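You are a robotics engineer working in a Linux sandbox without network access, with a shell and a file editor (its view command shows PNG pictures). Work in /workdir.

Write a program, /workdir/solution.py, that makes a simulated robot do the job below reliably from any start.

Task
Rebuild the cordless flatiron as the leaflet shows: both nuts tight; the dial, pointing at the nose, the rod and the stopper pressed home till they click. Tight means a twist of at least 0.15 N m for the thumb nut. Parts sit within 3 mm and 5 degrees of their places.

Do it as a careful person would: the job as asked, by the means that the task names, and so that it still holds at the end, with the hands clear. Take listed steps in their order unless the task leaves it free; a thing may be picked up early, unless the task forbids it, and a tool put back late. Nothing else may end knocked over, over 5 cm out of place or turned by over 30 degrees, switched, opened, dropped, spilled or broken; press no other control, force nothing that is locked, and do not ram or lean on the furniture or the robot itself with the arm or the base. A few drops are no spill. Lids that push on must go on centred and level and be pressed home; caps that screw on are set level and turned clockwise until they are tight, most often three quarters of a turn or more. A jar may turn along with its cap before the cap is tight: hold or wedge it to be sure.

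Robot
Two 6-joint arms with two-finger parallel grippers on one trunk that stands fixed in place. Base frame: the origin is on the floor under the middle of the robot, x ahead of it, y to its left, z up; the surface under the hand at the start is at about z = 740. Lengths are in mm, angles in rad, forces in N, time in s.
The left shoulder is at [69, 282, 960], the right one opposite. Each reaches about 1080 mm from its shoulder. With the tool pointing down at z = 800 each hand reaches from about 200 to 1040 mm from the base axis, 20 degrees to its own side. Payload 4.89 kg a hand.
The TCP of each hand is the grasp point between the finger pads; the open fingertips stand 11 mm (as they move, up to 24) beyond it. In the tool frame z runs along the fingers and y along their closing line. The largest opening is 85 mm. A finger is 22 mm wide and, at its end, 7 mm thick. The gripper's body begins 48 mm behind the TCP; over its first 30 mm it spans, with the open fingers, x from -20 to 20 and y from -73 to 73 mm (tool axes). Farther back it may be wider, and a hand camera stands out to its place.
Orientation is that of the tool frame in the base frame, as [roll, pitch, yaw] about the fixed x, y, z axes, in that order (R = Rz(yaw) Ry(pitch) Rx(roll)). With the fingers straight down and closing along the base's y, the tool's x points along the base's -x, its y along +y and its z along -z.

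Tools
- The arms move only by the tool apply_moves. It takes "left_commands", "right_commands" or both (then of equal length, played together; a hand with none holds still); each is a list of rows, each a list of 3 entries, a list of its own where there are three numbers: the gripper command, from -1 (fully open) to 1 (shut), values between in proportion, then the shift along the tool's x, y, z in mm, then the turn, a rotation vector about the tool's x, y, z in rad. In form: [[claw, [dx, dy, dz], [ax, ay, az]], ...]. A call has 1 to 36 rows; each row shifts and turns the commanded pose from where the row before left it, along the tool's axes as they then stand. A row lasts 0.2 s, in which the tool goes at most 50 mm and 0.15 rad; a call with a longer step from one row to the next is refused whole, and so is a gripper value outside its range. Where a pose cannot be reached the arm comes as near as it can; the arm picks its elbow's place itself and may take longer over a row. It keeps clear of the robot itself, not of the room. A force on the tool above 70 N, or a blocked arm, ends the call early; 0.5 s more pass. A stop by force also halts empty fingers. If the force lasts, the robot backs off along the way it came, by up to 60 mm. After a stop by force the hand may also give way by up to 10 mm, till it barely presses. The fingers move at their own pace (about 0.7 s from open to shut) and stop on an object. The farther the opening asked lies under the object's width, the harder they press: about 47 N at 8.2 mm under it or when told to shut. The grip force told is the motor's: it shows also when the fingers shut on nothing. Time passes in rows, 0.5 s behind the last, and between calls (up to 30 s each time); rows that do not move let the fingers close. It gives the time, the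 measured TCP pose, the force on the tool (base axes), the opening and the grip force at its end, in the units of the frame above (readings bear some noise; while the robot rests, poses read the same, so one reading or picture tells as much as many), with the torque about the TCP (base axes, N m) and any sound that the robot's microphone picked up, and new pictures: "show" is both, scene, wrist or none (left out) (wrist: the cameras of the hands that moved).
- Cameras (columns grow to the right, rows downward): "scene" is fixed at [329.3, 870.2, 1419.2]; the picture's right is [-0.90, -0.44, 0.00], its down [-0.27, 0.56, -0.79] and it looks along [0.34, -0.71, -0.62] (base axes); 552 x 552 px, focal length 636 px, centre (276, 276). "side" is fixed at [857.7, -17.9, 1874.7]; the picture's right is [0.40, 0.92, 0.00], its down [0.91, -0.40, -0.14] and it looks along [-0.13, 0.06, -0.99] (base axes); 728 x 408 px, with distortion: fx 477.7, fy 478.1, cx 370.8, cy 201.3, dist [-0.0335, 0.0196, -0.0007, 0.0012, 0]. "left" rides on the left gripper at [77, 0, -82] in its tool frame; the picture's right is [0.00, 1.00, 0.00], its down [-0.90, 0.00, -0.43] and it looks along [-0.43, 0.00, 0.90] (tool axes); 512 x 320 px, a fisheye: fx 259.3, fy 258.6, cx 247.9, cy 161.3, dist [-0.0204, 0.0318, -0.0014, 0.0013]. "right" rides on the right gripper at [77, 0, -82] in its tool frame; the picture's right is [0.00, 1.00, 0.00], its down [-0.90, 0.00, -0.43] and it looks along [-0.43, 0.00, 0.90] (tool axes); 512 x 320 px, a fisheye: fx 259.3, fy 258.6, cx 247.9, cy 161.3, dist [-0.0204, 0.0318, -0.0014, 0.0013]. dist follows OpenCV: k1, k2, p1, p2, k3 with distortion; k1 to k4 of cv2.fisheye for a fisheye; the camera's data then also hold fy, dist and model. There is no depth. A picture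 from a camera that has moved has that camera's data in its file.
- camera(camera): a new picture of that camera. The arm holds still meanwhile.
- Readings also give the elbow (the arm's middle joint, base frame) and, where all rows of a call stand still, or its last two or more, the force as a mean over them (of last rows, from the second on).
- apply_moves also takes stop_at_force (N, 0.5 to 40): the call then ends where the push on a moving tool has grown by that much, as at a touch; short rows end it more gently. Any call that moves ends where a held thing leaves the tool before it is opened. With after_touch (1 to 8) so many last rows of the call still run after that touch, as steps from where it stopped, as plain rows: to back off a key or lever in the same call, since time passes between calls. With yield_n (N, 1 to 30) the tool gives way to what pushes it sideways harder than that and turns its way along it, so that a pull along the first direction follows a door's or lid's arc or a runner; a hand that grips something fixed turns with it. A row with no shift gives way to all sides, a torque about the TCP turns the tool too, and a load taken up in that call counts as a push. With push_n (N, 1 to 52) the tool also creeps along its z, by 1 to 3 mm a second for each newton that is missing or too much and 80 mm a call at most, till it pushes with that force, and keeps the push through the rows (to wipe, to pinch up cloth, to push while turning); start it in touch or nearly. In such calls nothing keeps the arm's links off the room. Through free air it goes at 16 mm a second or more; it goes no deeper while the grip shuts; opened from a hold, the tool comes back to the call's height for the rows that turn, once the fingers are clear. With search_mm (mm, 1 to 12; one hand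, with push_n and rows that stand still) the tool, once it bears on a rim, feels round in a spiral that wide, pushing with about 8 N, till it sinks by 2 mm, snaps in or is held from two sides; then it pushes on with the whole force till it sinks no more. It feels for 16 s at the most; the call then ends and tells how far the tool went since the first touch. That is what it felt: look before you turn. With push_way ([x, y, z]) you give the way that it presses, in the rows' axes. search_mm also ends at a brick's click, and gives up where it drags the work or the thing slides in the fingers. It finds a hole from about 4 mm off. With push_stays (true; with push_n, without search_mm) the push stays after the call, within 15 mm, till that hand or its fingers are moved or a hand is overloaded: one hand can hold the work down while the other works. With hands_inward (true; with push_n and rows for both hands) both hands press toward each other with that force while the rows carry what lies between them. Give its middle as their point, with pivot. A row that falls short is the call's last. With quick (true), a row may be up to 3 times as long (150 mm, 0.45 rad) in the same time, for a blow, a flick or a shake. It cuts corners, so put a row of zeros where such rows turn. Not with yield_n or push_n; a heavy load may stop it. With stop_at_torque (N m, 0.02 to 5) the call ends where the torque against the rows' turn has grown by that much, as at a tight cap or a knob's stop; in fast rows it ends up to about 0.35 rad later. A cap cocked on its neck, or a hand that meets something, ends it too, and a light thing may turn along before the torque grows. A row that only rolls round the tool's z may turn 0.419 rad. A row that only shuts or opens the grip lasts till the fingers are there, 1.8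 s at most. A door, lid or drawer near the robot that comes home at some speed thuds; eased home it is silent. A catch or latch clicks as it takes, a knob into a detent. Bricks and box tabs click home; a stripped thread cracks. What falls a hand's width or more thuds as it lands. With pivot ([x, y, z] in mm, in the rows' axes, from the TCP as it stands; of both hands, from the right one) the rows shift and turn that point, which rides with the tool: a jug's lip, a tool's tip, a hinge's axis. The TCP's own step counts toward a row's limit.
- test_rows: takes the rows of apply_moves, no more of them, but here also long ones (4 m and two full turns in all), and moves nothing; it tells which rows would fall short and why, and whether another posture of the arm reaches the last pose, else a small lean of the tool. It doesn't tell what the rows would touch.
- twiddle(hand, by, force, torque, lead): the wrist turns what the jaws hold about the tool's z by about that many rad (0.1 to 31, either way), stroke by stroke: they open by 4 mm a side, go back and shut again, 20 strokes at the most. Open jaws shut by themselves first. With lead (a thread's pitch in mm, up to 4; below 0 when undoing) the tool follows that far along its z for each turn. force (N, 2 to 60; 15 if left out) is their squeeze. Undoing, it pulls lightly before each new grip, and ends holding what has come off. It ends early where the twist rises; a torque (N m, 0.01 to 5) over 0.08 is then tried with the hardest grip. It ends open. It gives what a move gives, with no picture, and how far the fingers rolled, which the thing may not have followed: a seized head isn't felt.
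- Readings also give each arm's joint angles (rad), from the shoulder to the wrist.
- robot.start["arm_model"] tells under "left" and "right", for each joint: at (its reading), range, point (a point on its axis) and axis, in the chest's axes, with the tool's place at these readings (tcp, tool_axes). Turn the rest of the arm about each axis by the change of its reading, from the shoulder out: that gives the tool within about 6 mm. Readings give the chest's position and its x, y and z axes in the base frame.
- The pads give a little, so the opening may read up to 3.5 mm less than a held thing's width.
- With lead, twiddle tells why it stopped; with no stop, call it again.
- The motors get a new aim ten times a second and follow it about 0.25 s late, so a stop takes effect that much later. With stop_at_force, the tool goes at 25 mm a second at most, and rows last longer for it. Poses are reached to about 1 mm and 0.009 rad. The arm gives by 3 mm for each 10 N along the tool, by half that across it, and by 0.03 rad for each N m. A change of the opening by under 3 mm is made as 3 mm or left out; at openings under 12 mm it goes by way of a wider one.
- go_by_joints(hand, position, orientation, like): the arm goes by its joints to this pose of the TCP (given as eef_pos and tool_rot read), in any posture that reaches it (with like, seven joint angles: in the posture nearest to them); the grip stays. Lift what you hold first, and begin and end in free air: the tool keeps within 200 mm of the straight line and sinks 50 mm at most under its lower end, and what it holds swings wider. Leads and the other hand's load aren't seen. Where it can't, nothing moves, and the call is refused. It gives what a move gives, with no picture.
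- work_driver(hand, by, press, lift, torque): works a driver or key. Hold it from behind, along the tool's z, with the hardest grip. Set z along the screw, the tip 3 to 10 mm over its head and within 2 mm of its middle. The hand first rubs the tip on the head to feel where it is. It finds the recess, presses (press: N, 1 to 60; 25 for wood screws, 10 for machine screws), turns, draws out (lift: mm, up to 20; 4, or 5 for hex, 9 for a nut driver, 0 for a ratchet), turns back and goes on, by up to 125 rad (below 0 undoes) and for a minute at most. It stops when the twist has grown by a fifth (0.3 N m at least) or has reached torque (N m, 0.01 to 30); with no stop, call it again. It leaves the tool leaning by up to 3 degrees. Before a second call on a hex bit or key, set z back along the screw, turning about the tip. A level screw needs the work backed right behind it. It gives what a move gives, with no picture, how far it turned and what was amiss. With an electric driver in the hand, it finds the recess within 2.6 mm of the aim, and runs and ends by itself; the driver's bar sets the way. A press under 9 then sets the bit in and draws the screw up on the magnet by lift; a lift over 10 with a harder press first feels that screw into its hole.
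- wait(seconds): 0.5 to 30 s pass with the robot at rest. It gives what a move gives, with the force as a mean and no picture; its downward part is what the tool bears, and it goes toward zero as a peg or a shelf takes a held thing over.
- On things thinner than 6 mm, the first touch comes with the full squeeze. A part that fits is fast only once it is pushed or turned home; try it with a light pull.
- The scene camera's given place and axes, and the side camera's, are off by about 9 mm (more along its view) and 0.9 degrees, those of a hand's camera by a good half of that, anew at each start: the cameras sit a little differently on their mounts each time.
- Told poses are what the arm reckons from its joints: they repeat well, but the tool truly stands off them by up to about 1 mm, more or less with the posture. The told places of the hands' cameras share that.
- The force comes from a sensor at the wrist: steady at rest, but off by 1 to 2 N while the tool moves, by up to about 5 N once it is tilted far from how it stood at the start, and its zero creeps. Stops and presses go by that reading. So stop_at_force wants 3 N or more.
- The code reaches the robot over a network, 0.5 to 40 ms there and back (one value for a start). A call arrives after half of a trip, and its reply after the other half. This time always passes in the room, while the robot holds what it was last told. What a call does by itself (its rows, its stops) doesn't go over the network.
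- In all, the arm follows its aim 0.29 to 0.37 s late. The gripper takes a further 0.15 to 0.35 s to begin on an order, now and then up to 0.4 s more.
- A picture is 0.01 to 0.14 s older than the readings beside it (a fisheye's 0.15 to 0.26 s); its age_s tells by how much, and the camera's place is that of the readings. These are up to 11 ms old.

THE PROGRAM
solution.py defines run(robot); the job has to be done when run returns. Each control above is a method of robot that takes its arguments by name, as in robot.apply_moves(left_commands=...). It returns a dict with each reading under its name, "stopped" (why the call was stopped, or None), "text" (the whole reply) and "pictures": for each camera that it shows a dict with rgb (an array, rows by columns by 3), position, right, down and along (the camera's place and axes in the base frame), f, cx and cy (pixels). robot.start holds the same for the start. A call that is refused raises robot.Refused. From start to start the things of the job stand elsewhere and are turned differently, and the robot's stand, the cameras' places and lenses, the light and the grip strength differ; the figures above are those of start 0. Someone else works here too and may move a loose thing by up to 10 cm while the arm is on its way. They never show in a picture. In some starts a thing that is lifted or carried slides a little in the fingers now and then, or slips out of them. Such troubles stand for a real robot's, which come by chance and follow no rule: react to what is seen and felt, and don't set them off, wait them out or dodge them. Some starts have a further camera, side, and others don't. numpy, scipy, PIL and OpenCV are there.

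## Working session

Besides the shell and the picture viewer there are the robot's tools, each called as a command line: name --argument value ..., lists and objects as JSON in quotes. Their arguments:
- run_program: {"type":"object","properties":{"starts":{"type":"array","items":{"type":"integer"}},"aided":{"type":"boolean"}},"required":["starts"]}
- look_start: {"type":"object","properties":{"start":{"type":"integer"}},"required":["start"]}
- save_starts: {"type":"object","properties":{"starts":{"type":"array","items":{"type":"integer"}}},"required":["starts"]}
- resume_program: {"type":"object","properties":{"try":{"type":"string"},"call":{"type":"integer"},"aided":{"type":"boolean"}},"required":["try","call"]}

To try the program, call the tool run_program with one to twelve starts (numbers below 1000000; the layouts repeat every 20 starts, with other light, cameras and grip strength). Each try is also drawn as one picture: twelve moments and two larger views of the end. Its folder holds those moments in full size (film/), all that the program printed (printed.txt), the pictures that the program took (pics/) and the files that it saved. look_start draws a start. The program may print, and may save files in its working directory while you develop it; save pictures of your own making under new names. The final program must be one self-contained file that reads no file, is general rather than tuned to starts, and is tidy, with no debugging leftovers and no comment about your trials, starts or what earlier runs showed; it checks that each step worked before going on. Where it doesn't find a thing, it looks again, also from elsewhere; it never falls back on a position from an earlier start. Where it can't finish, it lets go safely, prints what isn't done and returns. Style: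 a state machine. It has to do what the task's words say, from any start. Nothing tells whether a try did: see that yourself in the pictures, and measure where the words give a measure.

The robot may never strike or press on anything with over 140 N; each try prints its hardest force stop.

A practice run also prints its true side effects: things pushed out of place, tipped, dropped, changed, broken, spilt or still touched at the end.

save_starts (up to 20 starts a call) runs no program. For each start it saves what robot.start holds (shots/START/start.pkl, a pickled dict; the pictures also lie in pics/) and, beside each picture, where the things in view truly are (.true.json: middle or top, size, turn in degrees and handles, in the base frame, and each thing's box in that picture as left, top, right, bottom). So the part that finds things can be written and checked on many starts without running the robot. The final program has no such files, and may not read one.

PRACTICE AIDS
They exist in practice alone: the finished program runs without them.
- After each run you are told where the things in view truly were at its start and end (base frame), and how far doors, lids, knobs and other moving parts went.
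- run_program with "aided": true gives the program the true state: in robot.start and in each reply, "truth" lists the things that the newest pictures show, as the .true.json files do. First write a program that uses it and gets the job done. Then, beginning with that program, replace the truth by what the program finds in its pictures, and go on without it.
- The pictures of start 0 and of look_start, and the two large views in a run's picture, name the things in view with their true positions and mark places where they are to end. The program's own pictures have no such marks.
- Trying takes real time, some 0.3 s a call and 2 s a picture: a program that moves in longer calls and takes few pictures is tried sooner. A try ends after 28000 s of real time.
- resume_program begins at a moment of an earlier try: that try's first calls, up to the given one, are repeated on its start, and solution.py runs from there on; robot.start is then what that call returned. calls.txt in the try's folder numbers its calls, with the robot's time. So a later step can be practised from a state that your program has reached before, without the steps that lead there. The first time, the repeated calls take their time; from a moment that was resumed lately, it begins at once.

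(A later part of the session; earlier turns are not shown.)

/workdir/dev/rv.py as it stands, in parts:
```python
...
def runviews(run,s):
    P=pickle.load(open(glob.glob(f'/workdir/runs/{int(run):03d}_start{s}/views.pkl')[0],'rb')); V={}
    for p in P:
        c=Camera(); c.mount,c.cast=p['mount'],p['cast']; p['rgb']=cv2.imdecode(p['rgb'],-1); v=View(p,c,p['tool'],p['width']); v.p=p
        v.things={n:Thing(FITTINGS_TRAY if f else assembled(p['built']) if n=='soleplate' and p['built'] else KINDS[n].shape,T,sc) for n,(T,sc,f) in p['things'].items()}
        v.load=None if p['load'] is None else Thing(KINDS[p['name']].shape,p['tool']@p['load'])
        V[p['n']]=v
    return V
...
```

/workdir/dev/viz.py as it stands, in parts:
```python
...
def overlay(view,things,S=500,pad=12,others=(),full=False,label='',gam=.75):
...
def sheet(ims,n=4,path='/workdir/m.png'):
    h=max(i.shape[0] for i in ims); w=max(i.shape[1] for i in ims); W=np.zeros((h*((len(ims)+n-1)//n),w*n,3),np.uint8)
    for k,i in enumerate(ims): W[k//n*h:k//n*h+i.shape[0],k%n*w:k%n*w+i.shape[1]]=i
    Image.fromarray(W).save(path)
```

run_program --starts '[2,7,10,16]' --aided true

```text
start 2: the program ran to its end; ended at 1038 s after 497 calls; force stops 0; side effects: none; picture: runs/008_start2/film.png
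truly, at the start (base frame, mm): soleplate middle [589.0, -43.0, 795.0], turned -173.0 degrees; steam gasket middle [529.0, -492.0, 751.0], turned 54.0 degrees; iron skirt middle [639.0, 218.0, 759.0], turned 13.0 degrees; water tank middle [548.0, 315.0, 773.0], turned 13.0 degrees; heel block middle [575.0, 446.0, 767.0], turned 76.0 degrees; iron handle middle [730.0, -339.0, 754.0], turned -78.0 degrees; thermostat dial middle [566.0, -284.0, 752.0], turned -165.0 degrees; thumb nut middle [579.0, -329.0, 754.0], turned 15.0 degrees; thumb nut middle [671.0, -429.0, 754.0], turned -72.0 degrees; anti-scale rod middle [556.0, -487.0, 756.0], turned 70.0 degrees; filler stopper middle [503.0, -408.0, 755.0], turned -77.0 degrees; housing tray middle [626.0, 267.0, 745.0], turned -77.0 degrees; fittings tray middle [632.0, -360.0, 753.0], turned -78.0 degrees
truly, at the end (base frame, mm): soleplate middle [607.0, -74.0, 795.0], turned 2.0 degrees; steam gasket middle [587.0, -75.0, 755.0], turned 89.0 degrees; iron skirt middle [609.0, -75.0, 763.0], turned 2.0 degrees; water tank middle [557.0, -76.0, 797.0], turned 2.0 degrees; heel block middle [706.0, -71.0, 797.0], turned 2.0 degrees; iron handle middle [632.0, -73.0, 833.0], turned 2.0 degrees; thermostat dial middle [646.0, -73.0, 777.0], turned 3.0 degrees; thumb nut middle [706.0, -71.0, 849.0], turned -43.0 degrees; thumb nut middle [559.0, -76.0, 853.0], turned -64.0 degrees; anti-scale rod middle [587.0, -75.0, 831.0], turned -174.0 degrees; filler stopper middle [527.0, -76.0, 801.0], turned 170.0 degrees; fittings tray middle [632.0, -360.0, 753.0], turned -78.0 degrees; yellow napkin middle [544.0, 638.0, 754.0], its own corners [[605.0, 729.0, 752.0], [556.0, 674.0, 741.0], [474.0, 529.0, 742.0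], [518.0, 703.0, 741.0]], 29% lying open; housing tray middle [626.0, 267.0, 745.0], turned -77.0 degrees

start 7: the program ran to its end; ended at 68 s after 48 calls; force stops 0; side effects: none; picture: runs/008_start7/film.png
truly, at the start (base frame, mm): soleplate middle [652.0, 158.0, 795.0], turned -8.0 degrees; steam gasket middle [548.0, -237.0, 751.0], turned 51.0 degrees; iron skirt middle [670.0, 364.0, 759.0], turned 8.0 degrees; water tank middle [589.0, 470.0, 773.0], turned 8.0 degrees; heel block middle [670.0, 507.0, 773.0], turned 135.0 degrees; iron handle middle [770.0, -179.0, 754.0], turned -77.0 degrees; thermostat dial middle [601.0, -143.0, 752.0], turned -156.0 degrees; thumb nut middle [724.0, -289.0, 754.0], turned -103.0 degrees; thumb nut middle [661.0, -111.0, 754.0], turned -145.0 degrees; anti-scale rod middle [684.0, -250.0, 754.0], turned -98.0 degrees; filler stopper middle [571.0, -330.0, 755.0], turned 51.0 degrees; housing tray middle [663.0, 414.0, 745.0], turned -82.0 degrees; fittings tray middle [673.0, -202.0, 753.0], turned -77.0 degrees; leaflet middle [926.0, 100.0, 873.0], turned -90.0 degrees
truly, at the end (base frame, mm): soleplate middle [652.0, 158.0, 795.0], turned -8.0 degrees; steam gasket middle [548.0, -237.0, 751.0], turned 51.0 degrees; iron skirt middle [670.0, 364.0, 759.0], turned 8.0 degrees; water tank middle [589.0, 470.0, 773.0], turned 8.0 degrees; heel block middle [670.0, 507.0, 773.0], turned 135.0 degrees; iron handle middle [770.0, -179.0, 754.0], turned -77.0 degrees; thermostat dial middle [601.0, -143.0, 752.0], turned -156.0 degrees; thumb nut middle [724.0, -289.0, 754.0], turned -103.0 degrees; thumb nut middle [661.0, -111.0, 754.0], turned -145.0 degrees; anti-scale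 rod middle [684.0, -250.0, 754.0], turned -98.0 degrees; filler stopper middle [571.0, -330.0, 755.0], turned 51.0 degrees; fittings tray middle [673.0, -202.0, 753.0], turned -77.0 degrees; leaflet middle [926.0, 100.0, 873.0], turned -90.0 degrees; housing tray middle [663.0, 414.0, 745.0], turned -82.0 degrees
Not done: soleplate, gasket, skirt, dial, heel block, tank, handle, front nut, rear nut, stopper, rod (no clear way for the right arm).

start 10: the program ran to its end; ended at 1033 s after 480 calls; force stops 0; side effects: none; picture: runs/008_start10/film.png
truly, at the start (base frame, mm): soleplate middle [625.0, -21.0, 795.0], turned -4.0 degrees; steam gasket middle [581.0, -357.0, 751.0], turned -70.0 degrees; iron skirt middle [683.0, 260.0, 759.0], turned -15.0 degrees; water tank middle [728.0, 533.0, 767.0], turned -132.0 degrees; heel block middle [753.0, 366.0, 773.0], turned -65.0 degrees; iron handle middle [764.0, -313.0, 754.0], turned -84.0 degrees; thermostat dial middle [593.0, -290.0, 752.0], turned 68.0 degrees; thumb nut middle [535.0, -236.0, 754.0], turned 10.0 degrees; thumb nut middle [686.0, -266.0, 754.0], turned -168.0 degrees; anti-scale rod middle [643.0, -434.0, 754.0], turned 134.0 degrees; filler stopper middle [544.0, -433.0, 755.0], turned -61.0 degrees; housing tray middle [694.0, 309.0, 745.0], turned -105.0 degrees; fittings tray middle [665.0, -322.0, 753.0], turned -84.0 degrees; leaflet middle [926.0, 0.0, 873.0], turned -90.0 degrees
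truly, at the end (base frame, mm): soleplate middle [631.0, -12.0, 795.0], turned 4.0 degrees; steam gasket middle [611.0, -14.0, 755.0], turned 34.0 degrees; iron skirt middle [632.0, -12.0, 763.0], turned 4.0 degrees; water tank middle [581.0, -16.0, 797.0], turned 4.0 degrees; heel block middle [731.0, -5.0, 797.0], turned -176.0 degrees; iron handle middle [657.0, -10.0, 833.0], turned 4.0 degrees; thermostat dial middle [670.0, -9.0, 777.0], turned 4.0 degrees; thumb nut middle [583.0, -15.0, 849.0], turned 57.0 degrees; thumb nut middle [730.0, -5.0, 849.0], turned 109.0 degrees; anti-scale rod middle [612.0, -13.0, 831.0], turned 174.0 degrees; filler stopper middle [552.0, -18.0, 801.0], turned 178.0 degrees; fittings tray middle [665.0, -322.0, 753.0], turned -84.0 degrees; yellow napkin middle [594.0, 688.0, 754.0], its own corners [[655.0, 779.0, 752.0], [606.0, 724.0, 741.0], [524.0, 579.0, 742.0], [568.0, 753.0, 741.0]], 29% lying open; housing tray middle [694.0, 309.0, 745.0], turned -105.0 degrees

start 16: the program ran to its end; ended at 876 s after 440 calls; force stops 0; side effects: none; picture: runs/008_start16/film.png
truly, at the start (base frame, mm): soleplate middle [756.0, 101.0, 795.0], turned -2.0 degrees; steam gasket middle [710.0, -286.0, 751.0], turned -58.0 degrees; iron skirt middle [839.0, 319.0, 759.0], turned 13.0 degrees; water tank middle [748.0, 416.0, 773.0], turned 13.0 degrees; heel block middle [846.0, 441.0, 773.0], turned 77.0 degrees; iron handle middle [931.0, -229.0, 754.0], turned -81.0 degrees; thermostat dial middle [792.0, -185.0, 752.0], turned -81.0 degrees; thumb nut middle [828.0, -265.0, 754.0], turned -70.0 degrees; thumb nut middle [830.0, -146.0, 754.0], turned -120.0 degrees; anti-scale rod middle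 [773.0, -256.0, 754.0], turned -46.0 degrees; filler stopper middle [761.0, -291.0, 755.0], turned 36.0 degrees; fittings tray middle [832.0, -245.0, 753.0], turned -81.0 degrees; housing tray middle [827.0, 367.0, 745.0], turned -77.0 degrees
truly, at the end (base frame, mm): soleplate middle [632.0, -15.0, 795.0], turned 4.0 degrees; steam gasket middle [612.0, -17.0, 755.0], turned -18.0 degrees; iron skirt middle [633.0, -15.0, 763.0], turned 4.0 degrees; water tank middle [582.0, -19.0, 797.0], turned 4.0 degrees; heel block middle [730.0, -8.0, 797.0], turned 4.0 degrees; iron handle middle [658.0, -13.0, 833.0], turned 4.0 degrees; thermostat dial middle [671.0, -12.0, 777.0], turned 4.0 degrees; thumb nut middle [584.0, -19.0, 853.0], turned -39.0 degrees; thumb nut middle [731.0, -7.0, 849.0], turned -150.0 degrees; anti-scale rod middle [613.0, -17.0, 831.0], turned 176.0 degrees; filler stopper middle [552.0, -21.0, 801.0], turned -173.0 degrees
```

```bash
cd /workdir/runs; sed -n '/FIND front nut/,$p' 008_start16/log.txt | cut -c1-420; echo; cat 008_start7/log.txt | head -20; grep -h -B1 SETBACK 008_start{2,10,16}/log.txt
```

```text
[264] t=397 cpu=29 FIND front nut r
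  found [ 828.3 -264.   754. ] yaw -0.0 tilt 0.0 score 0.76 err [ 0.3  1.  -0. ] true yaw -70.0 tilt 0
[268] t=403 cpu=29 GRIP front nut r
  plan MOUNT pitch 0 cost 0.0 yaw 30.0 lee 0
    [271]  z 807.4 F [0.2 0.7 0.2] w 35.9 g 0.1 
    [276] {'stop_at_force': 7} z 773.7 F [0.4 0.4 0.7] w 35.9 g 0.1 
    [277]  z 773.8 F [0.1 0.8 0.5] w 23.7 g 41.4 
[278] t=416 cpu=29 MOUNT front nut r
  load [-2.2  0.1 10.5] r [ 1.3 -1.9  1.3] 0.89 err [-2.   0.2  3.5] true yaw -75.0 tilt 1
  load [-2.3  0.1 10.5] r [ 1.3 -1.9  0.8] 0.89 err [-2.4  0.3  2.7] true yaw -75.0 tilt 1
  iron [557.5  -0.5 739.4] -0.07 0.77 err [ 0.5  0.5 -0.6] true yaw 0.0 tilt 0
  load [-2.2  0.1 10.5] r [ 1.3 -1.9  0.6] 0.88 err [-2.6 -0.1  2.8] true yaw -74.0 tilt 3
  iron [557.6  -0.5 739.4] -0.06 0.72 err [ 0.6  0.4 -0.6] true yaw 0.0 tilt 0
    [289] {'stop_at_force': 9} z 882.1 F [-0.5 -0.4  5.2] w 23.3 g 38.6 
    [290] {'push_n': 7} z 882.1 F [-0.8 -0.2  7. ] w 23.3 g 38.6 
[290] t=431 cpu=30 SCREW front nut r
    [291]  z 1039.5 F [ 0.1  0.2 -0.7] w 0.0 g 24.2 
    [294] {'stop_at_force': 4} z 866.3 F [-0.7  0.  -1. ] w 0.0 g 23.9 
    [295] {'push_n': 15, 'push_stays': True} z 864.4 F [-4.3  0.7 19.4] w 0.0 g 31.8 
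    [296] {'by': 25, 'force': 15, 'torque': 0.25, 'lead': 1.0} z 885.1 F [0.2 0.5 0.2] w 0.0 g 33.4 fingers rolled: 12.043 | strokes: 5 | stopped: the grip shut on nothing
    [297] {'by': 25, 'force': 15, 'torque': 0.25, 'lead': 1.0} z 885.1 F [ 0.1  0.4 -0.1] w 0.0 g 33.5 fingers rolled: 0.0 | strokes: 0 | stopped: the jaws are shut, and hold nothing
    [298] {'by': 25, 'force': 15, 'torque': 0.25, 'lead': 1.0} z 885.1 F [0.5 0.3 0. ] w 0.0 g 33.8 fingers rolled: 0.0 | strokes: 0 | stopped: the jaws are shut, and hold nothing
    [299] {'by': 25, 'force': 15, 'torque': 0.25, 'lead': 1.0} z 885.1 F [0.3 0.1 0.3] w 0.0 g 33.3 fingers rolled: 0.0 | strokes: 0 | stopped: the jaws are shut, and hold nothing
    [303]  z 884.6 F [ 0.5 -0.1  0.5] w 41.1 g 0.0 
[304] t=514 cpu=30 CHECK front nut r
  iron [556.7  -2.  739.3] 0.49 0.66 err [ 0.7  0.4 -0.6] true yaw 0.0 tilt 0
  seated [-0.5  0.5  4.5] r[ 0.3 -0.   2.1] 0.73 err [ 0.1  0.5 -0.1] true yaw -48.0 tilt 0
[308] t=518 cpu=31 FIND rear nut r
  found [ 830.3 -145.2  754. ] yaw -0.0 tilt 0.0 score 0.69 err [0.3 0.8 0. ] true yaw -120.0 tilt 0
[312] t=524 cpu=31 GRIP rear nut r
  plan MOUNT pitch 0 cost 0.7 yaw 15.0 lee 0
    [315]  z 807.3 F [ 0.6 -0.1 -0.1] w 42.2 g 0.0 
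    [320] {'stop_at_force': 7} z 775.1 F [0.4 0.6 0.6] w 42.2 g 0.1 
    [321]  z 775.2 F [0.2 0.1 0.9] w 23.3 g 41.2 
[322] t=537 cpu=31 MOUNT rear nut r
  load [-2.5  0.2  3.2] r [ 2.8  3.9 -5.1] 0.91 err [-2.9  0.1  3. ] true yaw -105.0 tilt 0
  load [-2.6  0.1  3.2] r [ 2.7  3.9 -3.9] 0.9 err [-2.6  0.7  2.9] true yaw -105.0 tilt 0
  iron [556.3  -2.  740.2] 0.54 0.7 err [0.3 0.4 0.2] true yaw 0.0 tilt 0
  load [-2.5  0.1  3.2] r [ 2.7  3.9 -3.3] 0.88 err [-2.6 -0.   3. ] true yaw -108.0 tilt 5
  iron [556.3  -2.1 740.1] 0.52 0.7 err [0.3 0.3 0.1] true yaw 0.0 tilt 0
    [330] {'stop_at_force': 9} z 878.1 F [1.8 0.7 5.1] w 23.3 g 40.8 
    [331] {'push_n': 7} z 876.1 F [ 0.1 -1.5  4.4] w 23.7 g 41.9 
[331] t=548 cpu=32 SCREW rear nut r
    [332]  z 1035.4 F [-0.6  0.4 -0.5] w 0.0 g 24.6 
    [335] {'stop_at_force': 4} z 866.3 F [1.1 0.1 1.5] w 0.0 g 24.0 
    [336] {'push_n': 15, 'push_stays': True} z 864.5 F [ 3.6  1.7 13.9] w 0.0 g 24.3 
    [337] {'by': 25, 'force': 15, 'torque': 0.25, 'lead': 1.0} z 875.6 F [0.4 0.7 0. ] w 35.1 g 0.1 fingers rolled: 18.5 | strokes: 7
    [338] {'by': 25, 'force': 15, 'torque': 0.25, 'lead': 1.0} z 875.0 F [ 0.6 -0.2 -0.4] w 35.1 g 0.0 fingers rolled: 15.708 | strokes: 6
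    [339] {'by': 25, 'force': 15, 'torque': 0.25, 'lead': 1.0} z 876.1 F [ 0.5  0.6 -0.4] w 35.1 g 0.1 fingers rolled: 3.7 | strokes: 4 | stopped: the twist at the wrist rose to the torque asked for
    [343]  z 875.8 F [0.6 0.1 0. ] w 41.1 g 0.0 
[344] t=730 cpu=32 CHECK rear nut r
  iron [552.9  -4.1 739.6] -0.72 0.66 err [-0.1  0.3 -0.4] true yaw -1.0 tilt 0
  seated [0.2 0.6 0.4] r[ 0.  -0.6  0.9] 0.72 err [-0.   0.6  0. ] true yaw -155.0 tilt 0
[348] t=734 cpu=32 FIND stopper r
  found [ 760.5 -290.9  755.4] yaw -69.94 tilt 92.0 score 0.44 err [-0.5  0.1  0.4] true yaw 36.0 tilt 92
[352] t=740 cpu=33 GRIP stopper r
  plan SET_DOWN pitch -45 cost 4.2 yaw 110.06 lee 5
    [355]  z 809.6 F [0.6 1.1 2.3] w 22.9 g 0.0 
    [360] {'stop_at_force': 7} z 772.6 F [0.  1.2 1.7] w 22.9 g 0.1 
    [361]  z 772.5 F [0.6 1.  1.8] w 17.0 g 32.1 
[362] t=755 cpu=34 SET_DOWN stopper r
    [364] {'stop_at_force': 5} z 769.3 F [ 0.1 -0.6  3. ] w 17.0 g 31.6 
    [365] {'push_n': 4} z 769.4 F [ 0.1 -0.2  2.7] w 17.0 g 32.1 
    [366]  z 769.4 F [0.4 0.1 3.1] w 35.9 g 0.1 
[367] t=765 cpu=34 FIND stopper r
  found [ 523.  -240.   749.3] yaw 179.2 tilt 92.0 score 0.62 err [-0.   0.   0.3] true yaw -73.0 tilt 93
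[371] t=770 cpu=35 GRIP stopper r
  plan MOUNT pitch -45 cost 5.6 yaw -0.8 lee 0
    [374]  z 803.7 F [0.4 0.  2.1] w 36.3 g 0.0 
    [376] {'stop_at_force': 7} z 766.7 F [ 1.  -0.5  3.1] w 36.3 g 0.2 
    [377]  z 766.7 F [ 0.5 -0.6  3.2] w 16.6 g 29.8 
[378] t=780 cpu=35 MOUNT stopper r
  load [-0.8 -0.4  1.5] r [-3.4  5.  -3. ] 0.64 err [-0.3 -0.2  0.9] true yaw -172.0 tilt 1
  load [-1.1 -0.1  1.5] r [-3.3  5.  -5.5] 0.7 err [-0.7  0.1  0.9] true yaw -172.0 tilt 1
  iron [552.7  -4.4 739.6] -0.73 0.64 err [-0.3 -0.1 -0.4] true yaw -1.0 tilt 0
  load [-1.5  0.   1.5] r [-3.5  4.9 -2.3] 0.61 err [-1.3  0.2  0.7] true yaw -178.0 tilt 4
  iron [552.7  -4.3 739.5] -0.81 0.61 err [-0.3 -0.  -0.5] true yaw -1.0 tilt 0
    [389] {'stop_at_force': 9} z 827.9 F [ 0.9  0.2 -1.3] w 16.6 g 29.3 stopped in row 10: 
    [390] {'push_n': 7} z 822.8 F [0.4 0.  5.6] w 16.6 g 29.5 
    [391]  z 822.9 F [ 0.5  0.1 -1.3] w 36.6 g 0.1 
[392] t=799 cpu=36 PRESS stopper r
    [393]  z 864.1 F [ 0.5  0.3 -1.9] w 0.0 g 34.4 
    [395] {'stop_at_force': 4} z 840.7 F [ 0.6  0.1 -0.3] w 0.0 g 34.0 
    [396] {'push_n': 15} z 836.5 F [-0.5 -1.6 16. ] w 0.0 g 32.5 
    [397] {'push_n': 26} z 835.5 F [-4.3 -2.  24.8] w 0.0 g 32.1 heard: snap
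[398] t=809 cpu=36 CHECK stopper r
  iron [583.8 -18.5 739.5] 4.23 0.61 err [-0.3  0.  -0.5] true yaw 4.0 tilt 0
  seated [ 0.2  0.1 -1.8] r[ 0.1 -0.1 -0.5] 0.86 err [ 0.1  0.2 -1.1] true yaw -173.0 tilt 0
[402] t=815 cpu=36 FIND rod r
  found [ 771.4 -256.7  754. ] yaw 135.49 tilt 84.0 score 0.84 err [-0.6  0.3 -0. ] true yaw -102.0 tilt 84
[406] t=821 cpu=37 GRIP rod r
  plan MOUNT pitch -45 cost 3.5 yaw 135.49 lee 0
    [409]  z 811.0 F [0.8 0.6 0.3] w 35.9 g 0.1 
    [414] {'stop_at_force': 7} z 773.4 F [1.1 1.  0.4] w 35.9 g 0.0 
    [415]  z 773.4 F [0.8 0.9 0.2] w 17.8 g 35.5 
[416] t=836 cpu=37 MOUNT rod r
  load [0.7 0.9 0.2] r [-0.2 -0.2  1.9] 0.71 err [0.8 0.1 0. ] true yaw 175.0 tilt 2
  load [0.8 0.9 0.2] r [-0.2 -0.2  1.5] 0.76 err [ 0.   0.  -0.2] true yaw 174.0 tilt 2
  iron [584.  -18.8 739.7] 4.15 0.65 err [-0.1 -0.4 -0.3] true yaw 4.0 tilt 0
  load [0.7 1.  0.2] r [-0.2 -0.2  1.6] 0.74 err [0.5 0.4 0.3] true yaw 175.0 tilt 1
  iron [583.9 -18.7 739.8] 4.19 0.66 err [-0.2 -0.2 -0.2] true yaw 4.0 tilt 0
    [424] {'stop_at_force': 9} z 899.7 F [ 0.9  0.2 -1.5] w 17.8 g 35.4 
    [425] {'stop_at_force': 9} z 871.8 F [2.  1.  5.7] w 17.8 g 35.7 
    [426] {'push_n': 7} z 871.7 F [3.4 0.9 7.5] w 17.8 g 35.3 
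    [427]  z 871.8 F [ 0.4  0.  -1.2] w 36.3 g 0.2 
[428] t=856 cpu=38 PRESS rod r
    [429]  z 913.4 F [ 0.8  0.1 -2.1] w 0.0 g 33.3 
    [431] {'stop_at_force': 4} z 887.7 F [0.7 0.2 0.5] w 0.0 g 33.4 
    [432] {'push_n': 15} z 885.7 F [-0.1 -0.3 15.3] w 0.0 g 32.2 
    [433] {'push_n': 26} z 885.5 F [-2.2 -1.4 25.6] w 0.0 g 32.2 
    [434] {'push_n': 38} z 884.3 F [-7.5 -5.  38.5] w 0.0 g 32.1 heard: snap
[435] t=868 cpu=38 CHECK rod r
  iron [584.2 -18.7 739.3] 4.38 0.7 err [ 0.1 -0.  -0.7] true yaw 4.0 tilt 0
  seated [ 1.  -0.2  0.5] r[-0.3 -0.5  2.4] 0.77 err [-0.2  0.4 -0.2] true yaw 176.0 tilt 0
[439] t=872 cpu=38 FINISH  r

[0] t=0 cpu=1 SURVEY soleplate r
[22] t=26 cpu=10 CALIBRATE soleplate r
[34] t=52 cpu=14 CALIBRATE soleplate r
  SETBACK calibrate no clear way for the right arm
[34] t=52 cpu=14 RECOVER soleplate r
    [35]  z 1040.3 F [-0.3 -0.5  0. ] w 85.1 g 0.2 
    [36]  z 889.1 F [ 0.2 -0.4  0.4] w 85.1 g 0.0 
[36] t=57 cpu=14 SURVEY soleplate r
  SETBACK survey no clear way for the right arm
[36] t=57 cpu=14 RECOVER soleplate r
    [37]  z 1040.3 F [-0.3 -0.2  0. ] w 85.1 g 0.1 
    [38]  z 889.1 F [ 0.3 -0.3  0.4] w 85.1 g 0.0 
[38] t=59 cpu=14 SURVEY soleplate r
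  SETBACK survey no clear way for the right arm
[38] t=59 cpu=14 RECOVER soleplate r
    [39]  z 1040.3 F [-0.5 -0.7  0. ] w 85.1 g 0.0 
    [40]  z 889.1 F [ 0.4 -0.5  0.5] w 85.1 g 0.2 
[40] t=61 cpu=14 SURVEY soleplate r
  SETBACK survey no clear way for the right arm
[40] t=61 cpu=14 RECOVER soleplate r
    [85]  z 816.0 F [-0.4  0.2 -0.2] w 20.5 g 1.0 stopped in row 5: the held thing left the tool
  SETBACK grip the gasket did not come up
--
[135] t=204 cpu=21 FIND dial l
  SETBACK find the dial is not where it was
--
    [195]  z 911.6 F [0.5 0.3 0.9] w 20.5 g 0.1 heard: thud | stopped in row 10: the held thing left the tool
  SETBACK mount the left arm stopped on its way: stopped in row 10 (left hand): the held thing left the tool; the commanded pose is now the measured one
```

View /workdir/runs/008_start10/film.png

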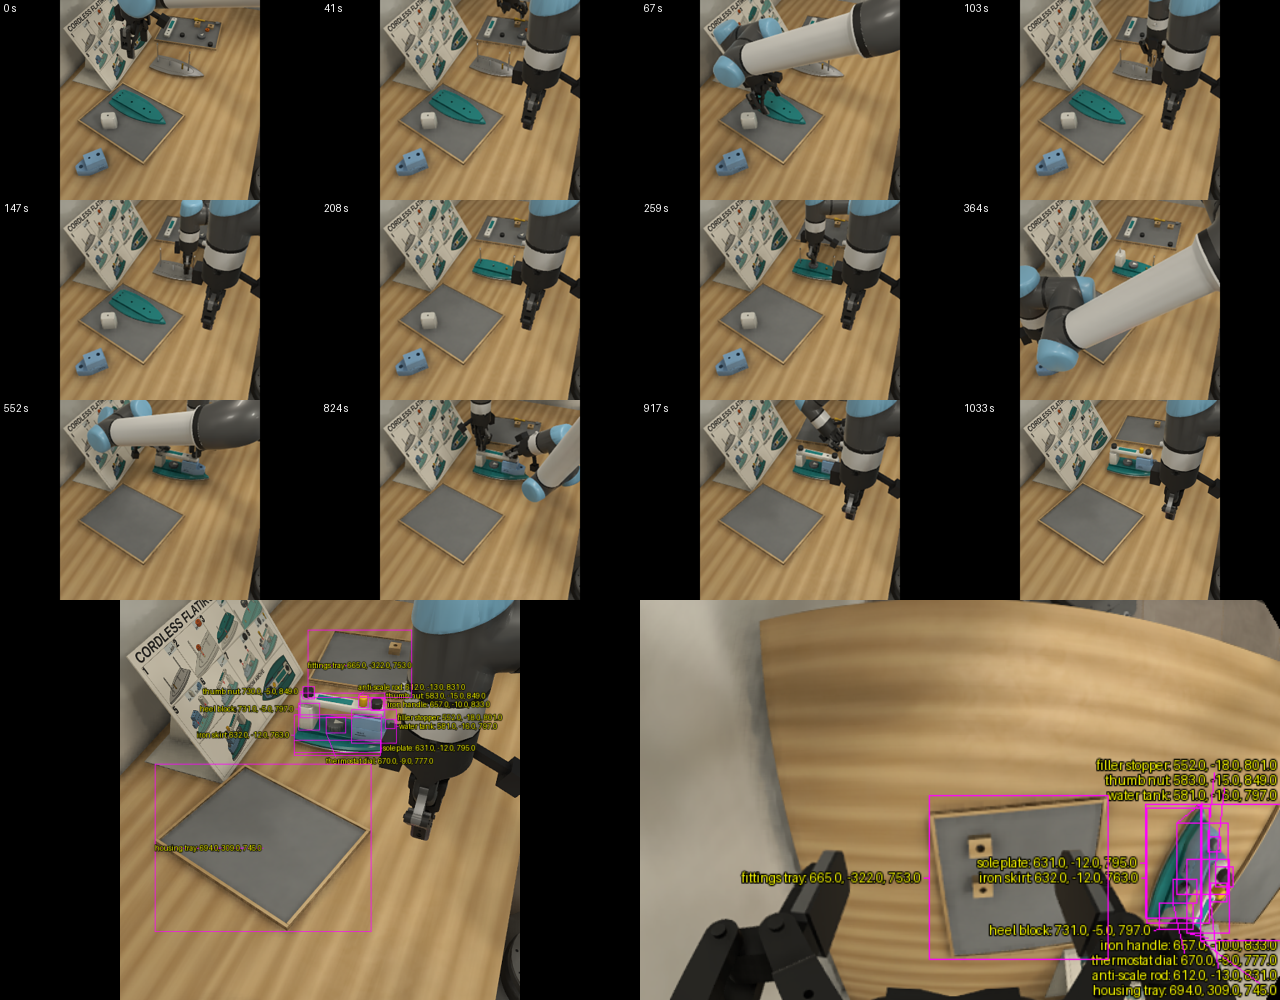

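```bash
cd /workdir/runs; ls -la --time-style=full-iso 008_start10 008_start7 | cut -c30-; for s in 2 10; do echo == $s; grep -E "SETBACK|'by'|search_mm|seated|load.*err|plan|snap|RECOVER" 008_start$s/log.txt | awk '!/load/ || (++c%3==0)' | sed "s/{'by.*1.0}//" | cut -c1-200; done
```

```text
 4096 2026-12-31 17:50:20.517207347 +0000 .
 4096 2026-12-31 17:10:28.869106471 +0000 ..
10732 1970-01-01 00:00:00.000000000 +0000 calls.txt
 4096 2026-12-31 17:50:20.461207345 +0000 film
02023 1970-01-01 00:00:00.000000000 +0000 film.png
18248 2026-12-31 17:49:51.393206119 +0000 log.txt
12288 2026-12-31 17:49:51.227046842 +0000 pics
    0 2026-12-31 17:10:29.041744686 +0000 printed.txt
86667 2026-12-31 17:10:28.729034513 +0000 solution.py
27006 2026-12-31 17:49:54.893206266 +0000 views.pkl



4096 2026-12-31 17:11:54.737110093 +0000 .
4096 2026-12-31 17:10:28.869106471 +0000 ..
 960 1970-01-01 00:00:00.000000000 +0000 calls.txt
4096 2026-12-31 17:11:54.729110093 +0000 film
2133 1970-01-01 00:00:00.000000000 +0000 film.png
1766 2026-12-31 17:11:49.341935551 +0000 log.txt
4096 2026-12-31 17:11:31.342182167 +0000 pics
 136 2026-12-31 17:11:49.341935551 +0000 printed.txt
6667 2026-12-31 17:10:27.859151050 +0000 solution.py
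3646 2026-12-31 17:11:49.342140962 +0000 views.pkl
== 2
  plan SET_DOWN pitch 0 cost 0.0 yaw -83.02 lee 0
  plan MOUNT pitch 0 cost 2.1 yaw -15.0 lee 0
  SETBACK grip the gasket did not come up
[85] t=139 cpu=18 RECOVER gasket r
  plan MOUNT pitch 0 cost 2.1 yaw -15.0 lee 0
  load [0.5 0.6 0.1] r [ 0.  -0.1 -0.1] 0.73 err [-0.2  0.9 -0.1] true yaw 84.0 tilt 0
  seated [ 0.1 -0.3 -1.1] r[-0.  -0.3  2.1] 0.86 err [-0.6  0.7  0.3] true yaw 84.0 tilt 0
  plan MOUNT pitch 0 cost 0.0 yaw 13.29 lee 0
  load [ 0.   0.2 -1.1] r [0.2 0.2 0.1] 0.73 err [ 0.5 -0.1 -0.4] true yaw -2.0 tilt 0
  seated [-1.  -0.3 -1.8] r[ 0.5 -0.1  0.2] 0.75 err [-0.2  0.3 -0.3] true yaw -2.0 tilt 0
  plan MOUNT pitch 0 cost 0.0 yaw -45.33 lee 0
  load [-0.9  0.5 -1. ] r [-0.1  0.1  0.4] 0.74 err [-1.3  0.7 -0.1] true yaw -2.0 tilt 0
    [179] {'push_n': 12, 'search_mm': 4} z 796.0 F [0.5 0.6 1.4] w 42.2 g 42.5 the right tool went since the first touch: [-0.7, 0.2, -5.3] | stopped in row 3: it sank and bears again, or is held from
    [188] {'push_n': 38} z 807.3 F [-9.9 -3.  37.4] w 0.0 g 40.4 heard: snap
  seated [-0.8  0.1  1.1] r[0.1 1.  0.7] 0.7 err [0.4 0.9 0.4] true yaw -2.0 tilt 0
  plan MOUNT pitch 0 cost 0.0 yaw 76.15 lee 0
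  load [0.2 0.  0. ] r [ 0.1  0.1 -0.1] 0.7 err [ 0.3 -0.4  0.2] true yaw -3.0 tilt 0
  seated [ 0.4  0.1 -0. ] r[ 0.1 -0.1 -1. ] 0.82 err [-0.1  0.4  0.7] true yaw -3.0 tilt 0
  plan MOUNT pitch 0 cost 0.0 yaw 13.25 lee 0
  load [-0.   0.1  0.6] r [ 0.5  0.3 -0.1] 0.72 err [-0.4  0.2 -0.2] true yaw -3.0 tilt 0
  seated [-0.2  0.6 -0.5] r[-0.3  0.3  0. ] 0.68 err [0.6 0.3 0. ] true yaw -2.0 tilt 0
  plan MOUNT pitch 0 cost 0.0 yaw -78.05 lee 0
  load [-0.   0.5  0.3] r [0.  0.2 0.1] 0.84 err [ 0.1  0.7 -0.1] true yaw -2.0 tilt 0
  seated [ 0.1 -0.4 -1.2] r[-0.9 -0.   0.2] 0.77 err [ 0.3  1.2 -0.8] true yaw -2.0 tilt 0
  plan MOUNT pitch 0 cost 0.0 yaw -15.0 lee 0
  load [-0.3  0.5  1.6] r [ -0.9 -11.    3. ] 0.84 err [-0.7  1.3  1. ] true yaw -31.0 tilt 11
    [314]  z 880.3 F [ 0.1 -0.1 -0.3] w 36.5 g 0.0 fingers rolled: 13.282 | strokes: 9
    [315]  z 885.5 F [ 0.2  0.1 -0.2] w 0.0 g 40.5 fingers rolled: 0.489 | strokes: 1 | stopped: the grip shut on nothing
    [316]  z 885.5 F [ 0.3  0.3 -0.3] w 0.0 g 40.4 fingers rolled: 0.0 | strokes: 0 | stopped: the jaws are shut, and hold nothing
    [317]  z 885.5 F [0.8 0.3 0. ] w 0.0 g 40.6 fingers rolled: 0.0 | strokes: 0 | stopped: the jaws are shut, and hold nothing
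  seated [0.1 0.1 3.8] r[ 0.2 -0.7  2.2] 0.67 err [-0.1  0.7  0.1] true yaw -74.0 tilt 0
  plan MOUNT pitch 0 cost 0.0 yaw 0.0 lee 0
  load [-2.7  0.5  2.6] r [-0.1 -0.4  1.8] 0.85 err [-2.8  1.3  3. ] true yaw 40.0 tilt 1
    [355]  z 871.9 F [ 0.2 -0.2  0.1] w 35.3 g 0.0 fingers rolled: 18.326 | strokes: 7
    [356]  z 871.6 F [-0.2 -0.2  0. ] w 35.3 g 0.1 fingers rolled: 15.708 | strokes: 6
    [357]  z 871.7 F [ 0.5 -0.1  0. ] w 35.3 g 0.0 fingers rolled: 4.014 | strokes: 4 | stopped: the twist at the wrist rose to the torque asked for
  seated [-0.   1.   0.5] r[ 0.7 -0.2  1.9] 0.59 err [ 0.1  1.2 -0.3] true yaw -43.0 tilt 0
  plan SET_DOWN pitch -90 cost 5.6 yaw -149.95 lee 1
  plan SET_DOWN pitch -90 cost 2.8 yaw -2.3 lee 0
  plan MOUNT pitch -45 cost 5.6 yaw -0.95 lee 0
  load [-1.9  0.2  2.7] r [ 0.7  4.  -1. ] 0.63 err [-2.6  0.8  2.8] true yaw 173.0 tilt 4
    [428] {'push_n': 12, 'search_mm': 4} z 822.9 F [2.  0.2 3.4] w 16.7 g 50.8 the right tool went since the first touch: [0.2, 0.3, -6.3] | stopped in row 3: it sank and bears again, or is held from 
    [435] {'push_n': 15} z 835.9 F [-2.4 -1.9 13.2] w 0.0 g 40.7 heard: snap
  seated [-0.   0.3 -1.9] r[-0.2 -0.1  1.3] 0.7 err [ 0.   1.2 -1. ] true yaw 170.0 tilt 0
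  plan SET_DOWN pitch -90 cost 4.0 yaw 67.3 lee 0
  plan MOUNT pitch -45 cost 3.5 yaw -1.4 lee 0
  load [ 0.4  0.6 -0.1] r [-0.2 -0.1 -0.3] 0.66 err [ 0.7  1.8 -0.1] true yaw -173.0 tilt 0
    [491] {'push_n': 38} z 884.7 F [-8.5 -5.1 38.2] w 0.0 g 41.1 heard: snap
  seated [-0.1  0.1 -0. ] r[-0.2 -0.3 -2.3] 0.69 err [-0.2  0.7 -0.3] true yaw -174.0 tilt 0
== 10
  plan SET_DOWN pitch 0 cost 0.0 yaw 85.71 lee 0
  plan MOUNT pitch 0 cost 0.0 yaw -90.0 lee 0
  load [ 0.3  0.7 -0.8] r [-0.2  0.1 -0. ] 0.75 err [ 0.9  0.7 -0.4] true yaw 30.0 tilt 0
  seated [ 0.5 -0.6 -0.9] r[0.2 0.1 0.7] 0.88 err [-0.9  0.1 -0.1] true yaw 30.0 tilt 0
  plan MOUNT pitch 0 cost 0.0 yaw -14.54 lee 0
  load [ 0.1  0.3 -0.3] r [0.2 0.2 0. ] 0.7 err [ 0.6 -0.4 -1. ] true yaw 0.0 tilt 0
  seated [ 0.1  0.4 -1.5] r[ 0.1 -0.2 -0.2] 0.76 err [-1.1 -0.6  0.5] true yaw 0.0 tilt 0
  SETBACK find the dial is not where it was
[140] t=213 cpu=22 RECOVER dial r
  plan MOUNT pitch 0 cost 0.0 yaw 52.84 lee 0
  load [-0.5  0.6 -0.6] r [ 0.1  0.  -0.2] 0.81 err [0.  0.  0.4] true yaw 0.0 tilt 0
    [174] {'push_n': 38} z 806.7 F [-8.9 -5.9 37.4] w 0.0 g 32.7 heard: snap
  seated [-0.9  0.   1.1] r[ 0.3  1.4 -0.2] 0.75 err [-0.   0.4  0.5] true yaw 0.0 tilt 0
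  plan MOUNT pitch 0 cost 0.0 yaw 25.18 lee 0
  SETBACK mount the left arm stopped on its way: stopped in row 10 (left hand): the held thing left the tool; the commanded pose is now the measured one
[195] t=290 cpu=25 RECOVER heel block l
  plan MOUNT pitch 0 cost 0.0 yaw -24.9 lee 0
  load [-3.3 -0.1  3.4] r [-0.2  0.9 -0.2] 0.65 err [-0.1  0.1 -0.8] true yaw 180.0 tilt 0
  seated [0.3 0.3 0.3] r[ 0.  -0.  -0.7] 0.8 err [-0.1 -0.4  0.7] true yaw 179.0 tilt 0
  plan MOUNT pitch 0 cost 0.0 yaw 47.78 lee 0
  load [ 0.2 -0.  -1.1] r [-0.1 -0.  -0.1] 0.69 err [ 0.8 -0.2 -1. ] true yaw 0.0 tilt 0
  seated [-0.2  0.1 -0.5] r[-0.2  0.3 -0.2] 0.72 err [0.3 0.5 1.1] true yaw 0.0 tilt 0
  plan MOUNT pitch 0 cost 0.0 yaw -84.44 lee 0
  load [0.5 0.8 0.3] r [-1.3 -0.  -0.2] 0.84 err [0.3 0.8 0.9] true yaw 0.0 tilt 1
  seated [-0.2  0.  -0.5] r[0.6 0.3 0.2] 0.88 err [-1.4  0.6 -0.8] true yaw 0.0 tilt 0
  plan MOUNT pitch 0 cost 0.7 yaw -60.0 lee 0
  load [-2.   0.6  3.2] r [ 0.5 -1.7  3.2] 0.87 err [-1.4  0.6  3.3] true yaw 101.0 tilt 2
    [328]  z 875.3 F [ 0.1 -0.7 -0.3] w 35.2 g 0.0 fingers rolled: 18.5 | strokes: 7
    [329]  z 872.9 F [-0.3 -1.1 -0.4] w 35.2 g 0.1 fingers rolled: 15.708 | strokes: 6
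    [330]  z 872.1 F [-0.1 -0.5 -0.2] w 35.2 g 0.0 fingers rolled: 3.997 | strokes: 4 | stopped: the twist at the wrist rose to the torque asked for
  seated [ 0.1  0.4 -0.6] r[ 0.1 -0.5  0.5] 0.8 err [-0.5  0.1 -0.9] true yaw 53.0 tilt 0
  plan MOUNT pitch 0 cost 0.0 yaw 0.0 lee 0
  load [-2.   0.5  3.1] r [-1.6  1.   1.5] 0.87 err [-2.1  0.3  3.1] true yaw -137.0 tilt 2
    [368]  z 871.3 F [-0.9 -0.4 -0.2] w 35.2 g 0.0 fingers rolled: 18.5 | strokes: 7
    [369]  z 871.6 F [-0.7 -0.6  0.4] w 35.2 g 0.2 fingers rolled: 15.708 | strokes: 6
    [370]  z 871.5 F [-0.9 -0.5  0.2] w 35.6 g 0.0 fingers rolled: 4.555 | strokes: 5 | stopped: the twist at the wrist rose to the torque asked for
  seated [ 0.1 -0.7  0.3] r[-0.4  0.2 -0.5] 0.78 err [ 0.3 -0.3 -0.9] true yaw 104.0 tilt 0
  plan SET_DOWN pitch -90 cost 6.3 yaw 12.44 lee 1
  plan MOUNT pitch -45 cost 5.6 yaw -1.46 lee 0
  load [-1.   0.5  1.4] r [2.2 6.  1.2] 0.65 err [-0.6  0.2  1.5] true yaw 174.0 tilt 5
    [421] {'push_n': 15} z 835.3 F [-2.7 -2.8 13.8] w 0.0 g 33.1 heard: snap
  seated [ 0.2 -0.1 -2.3] r[0.1 0.1 1.4] 0.73 err [-1.1 -0.  -1.6] true yaw 178.0 tilt 0
  plan SET_DOWN pitch -84 cost 5.4 yaw 10.79 lee 0
  plan MOUNT pitch -45 cost 3.5 yaw -0.03 lee 0
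  load [ 1.   0.2 -0.4] r [-0.1 -0.2 -2.3] 0.78 err [ 1.3  0.9 -0.1] true yaw 174.0 tilt 1
    [474] {'push_n': 15} z 884.4 F [-3.3 -2.6 15.3] w 0.0 g 32.8 heard: snap
  seated [ 0.3 -0.  -0.4] r[-0.6  0.   2.8] 0.68 err [-0.9 -0.1 -1.2] true yaw 174.0 tilt 0
```

```bash
cd /workdir/dev; export OMP_NUM_THREADS=1 OPENBLAS_NUM_THREADS=1; cat > /tmp/a.py <<'E'
import sys; sys.path.insert(0,'/workdir/dev')
from rv import *
ims=[]
for s in (16,10,2):
    V=runviews(8,s)
    for nm in ('front nut','rear nut','stopper','heel block'):
        vs=[v for v in V.values() if v.p['name']==nm and v.load and v.p['state']=='mount']
        v=vs[0]; ims.append(overlay(v,[v.load],400,pad=14,label=f'{s} {nm} {v.p["n"]}',gam=.55))
sheet(ims,4)
E
python3 /tmp/a.py
```

```text
Traceback (most recent call last):
  File "/tmp/a.py", line 5, in <module>
    V=runviews(8,s)
  File "/workdir/dev/rv.py", line 7, in runviews
    v.things={n:Thing(FITTINGS_TRAY if f else assembled(p['built']) if n=='soleplate' and p['built'] else KINDS[n].shape,T,sc) for n,(T,sc,f) in p['things'].items()}
                                                                                                          ~~~~~^^^
KeyError: 'passing'
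```

View /workdir/m.png

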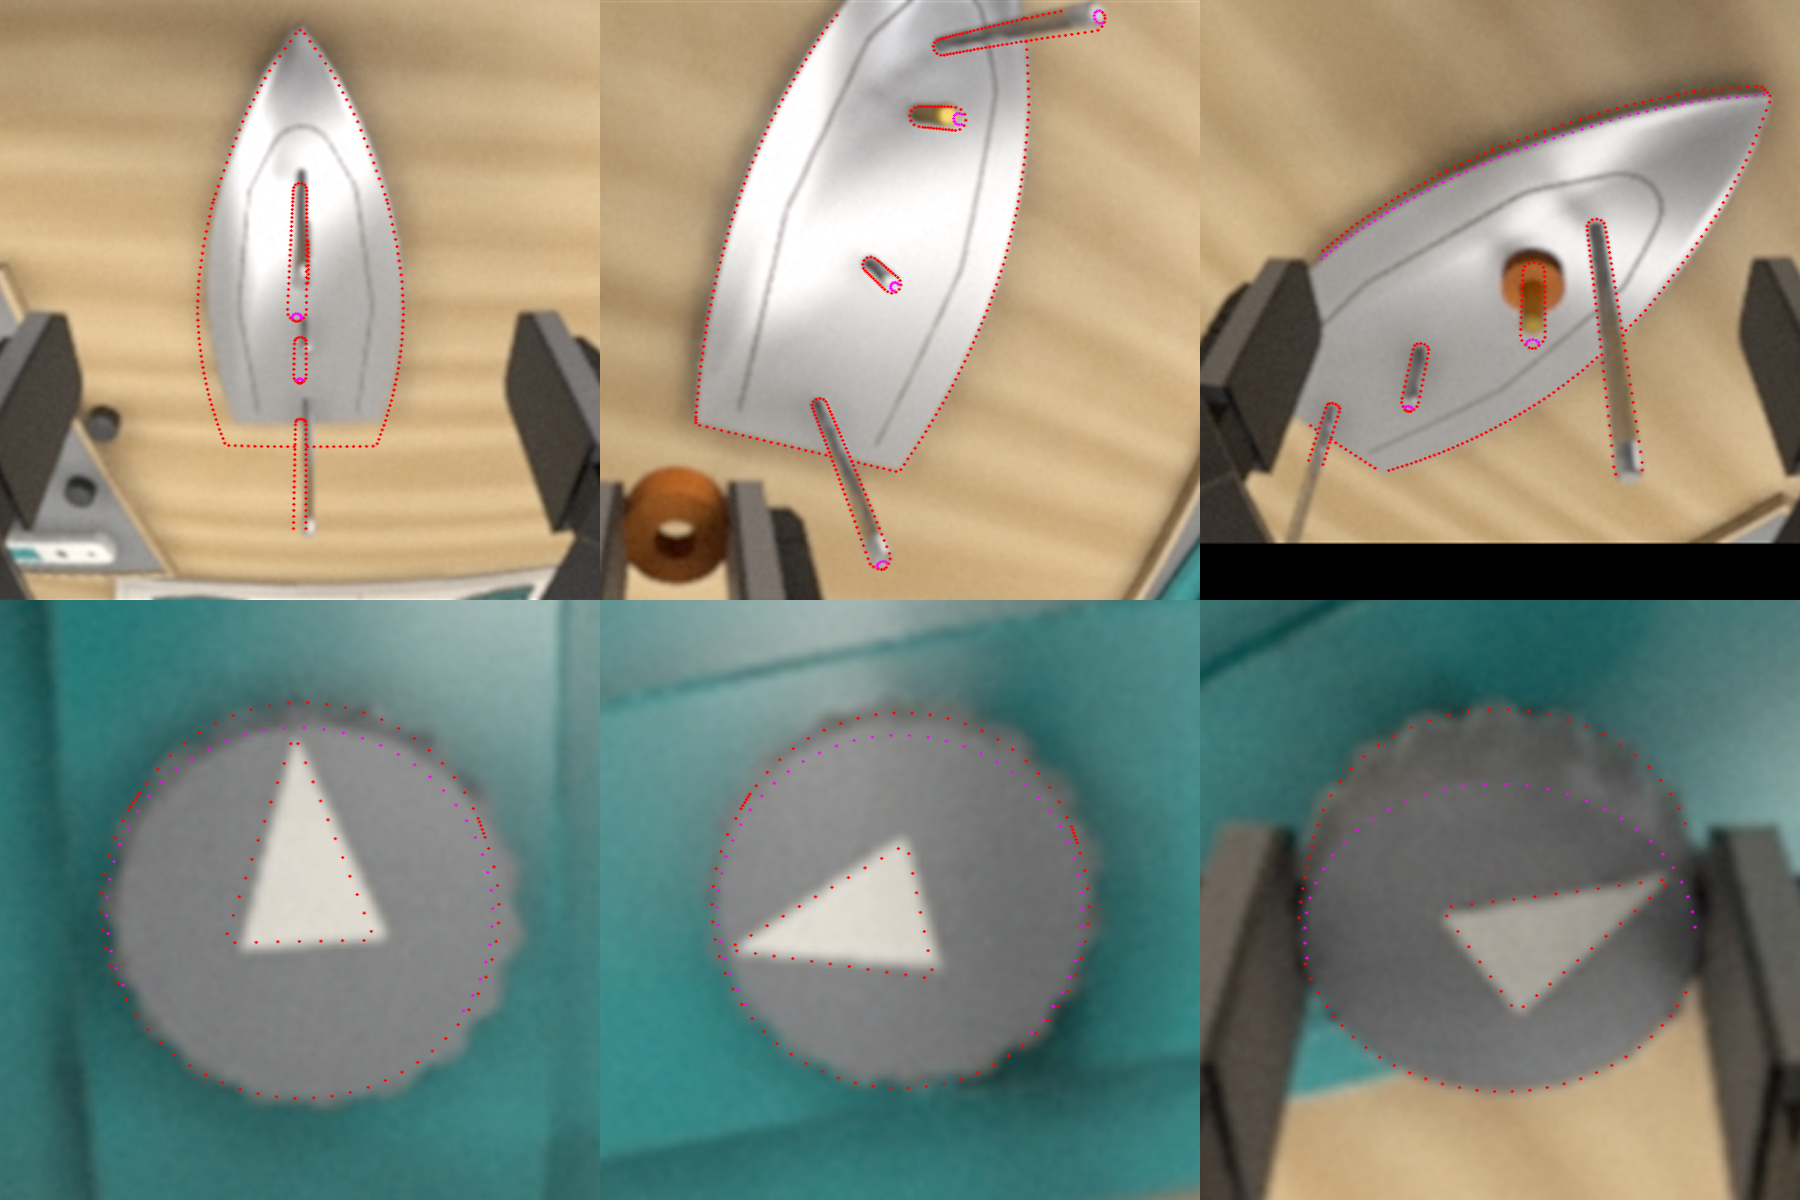

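```bash
cd /workdir/dev; export OMP_NUM_THREADS=1 OPENBLAS_NUM_THREADS=1; sed -i "s/else KINDS\[n\].shape,T,sc)/else KINDS[p['name'] if n=='passing' else n].shape,T,sc)/" rv.py; sed -i 's/,400,pad/,300,pad/' /tmp/a.py; python3 /tmp/a.py && echo ok; sed -n 325,332p ../runs/008_start10/calls.txt
```

```text
ok
325 485.5 s apply_moves
326 486.7 s apply_moves
327 487.9 s apply_moves
328 552.1 s twiddle
329 613.8 s twiddle
330 647.8 s twiddle
331 648.8 s apply_moves
332 649.8 s apply_moves
```

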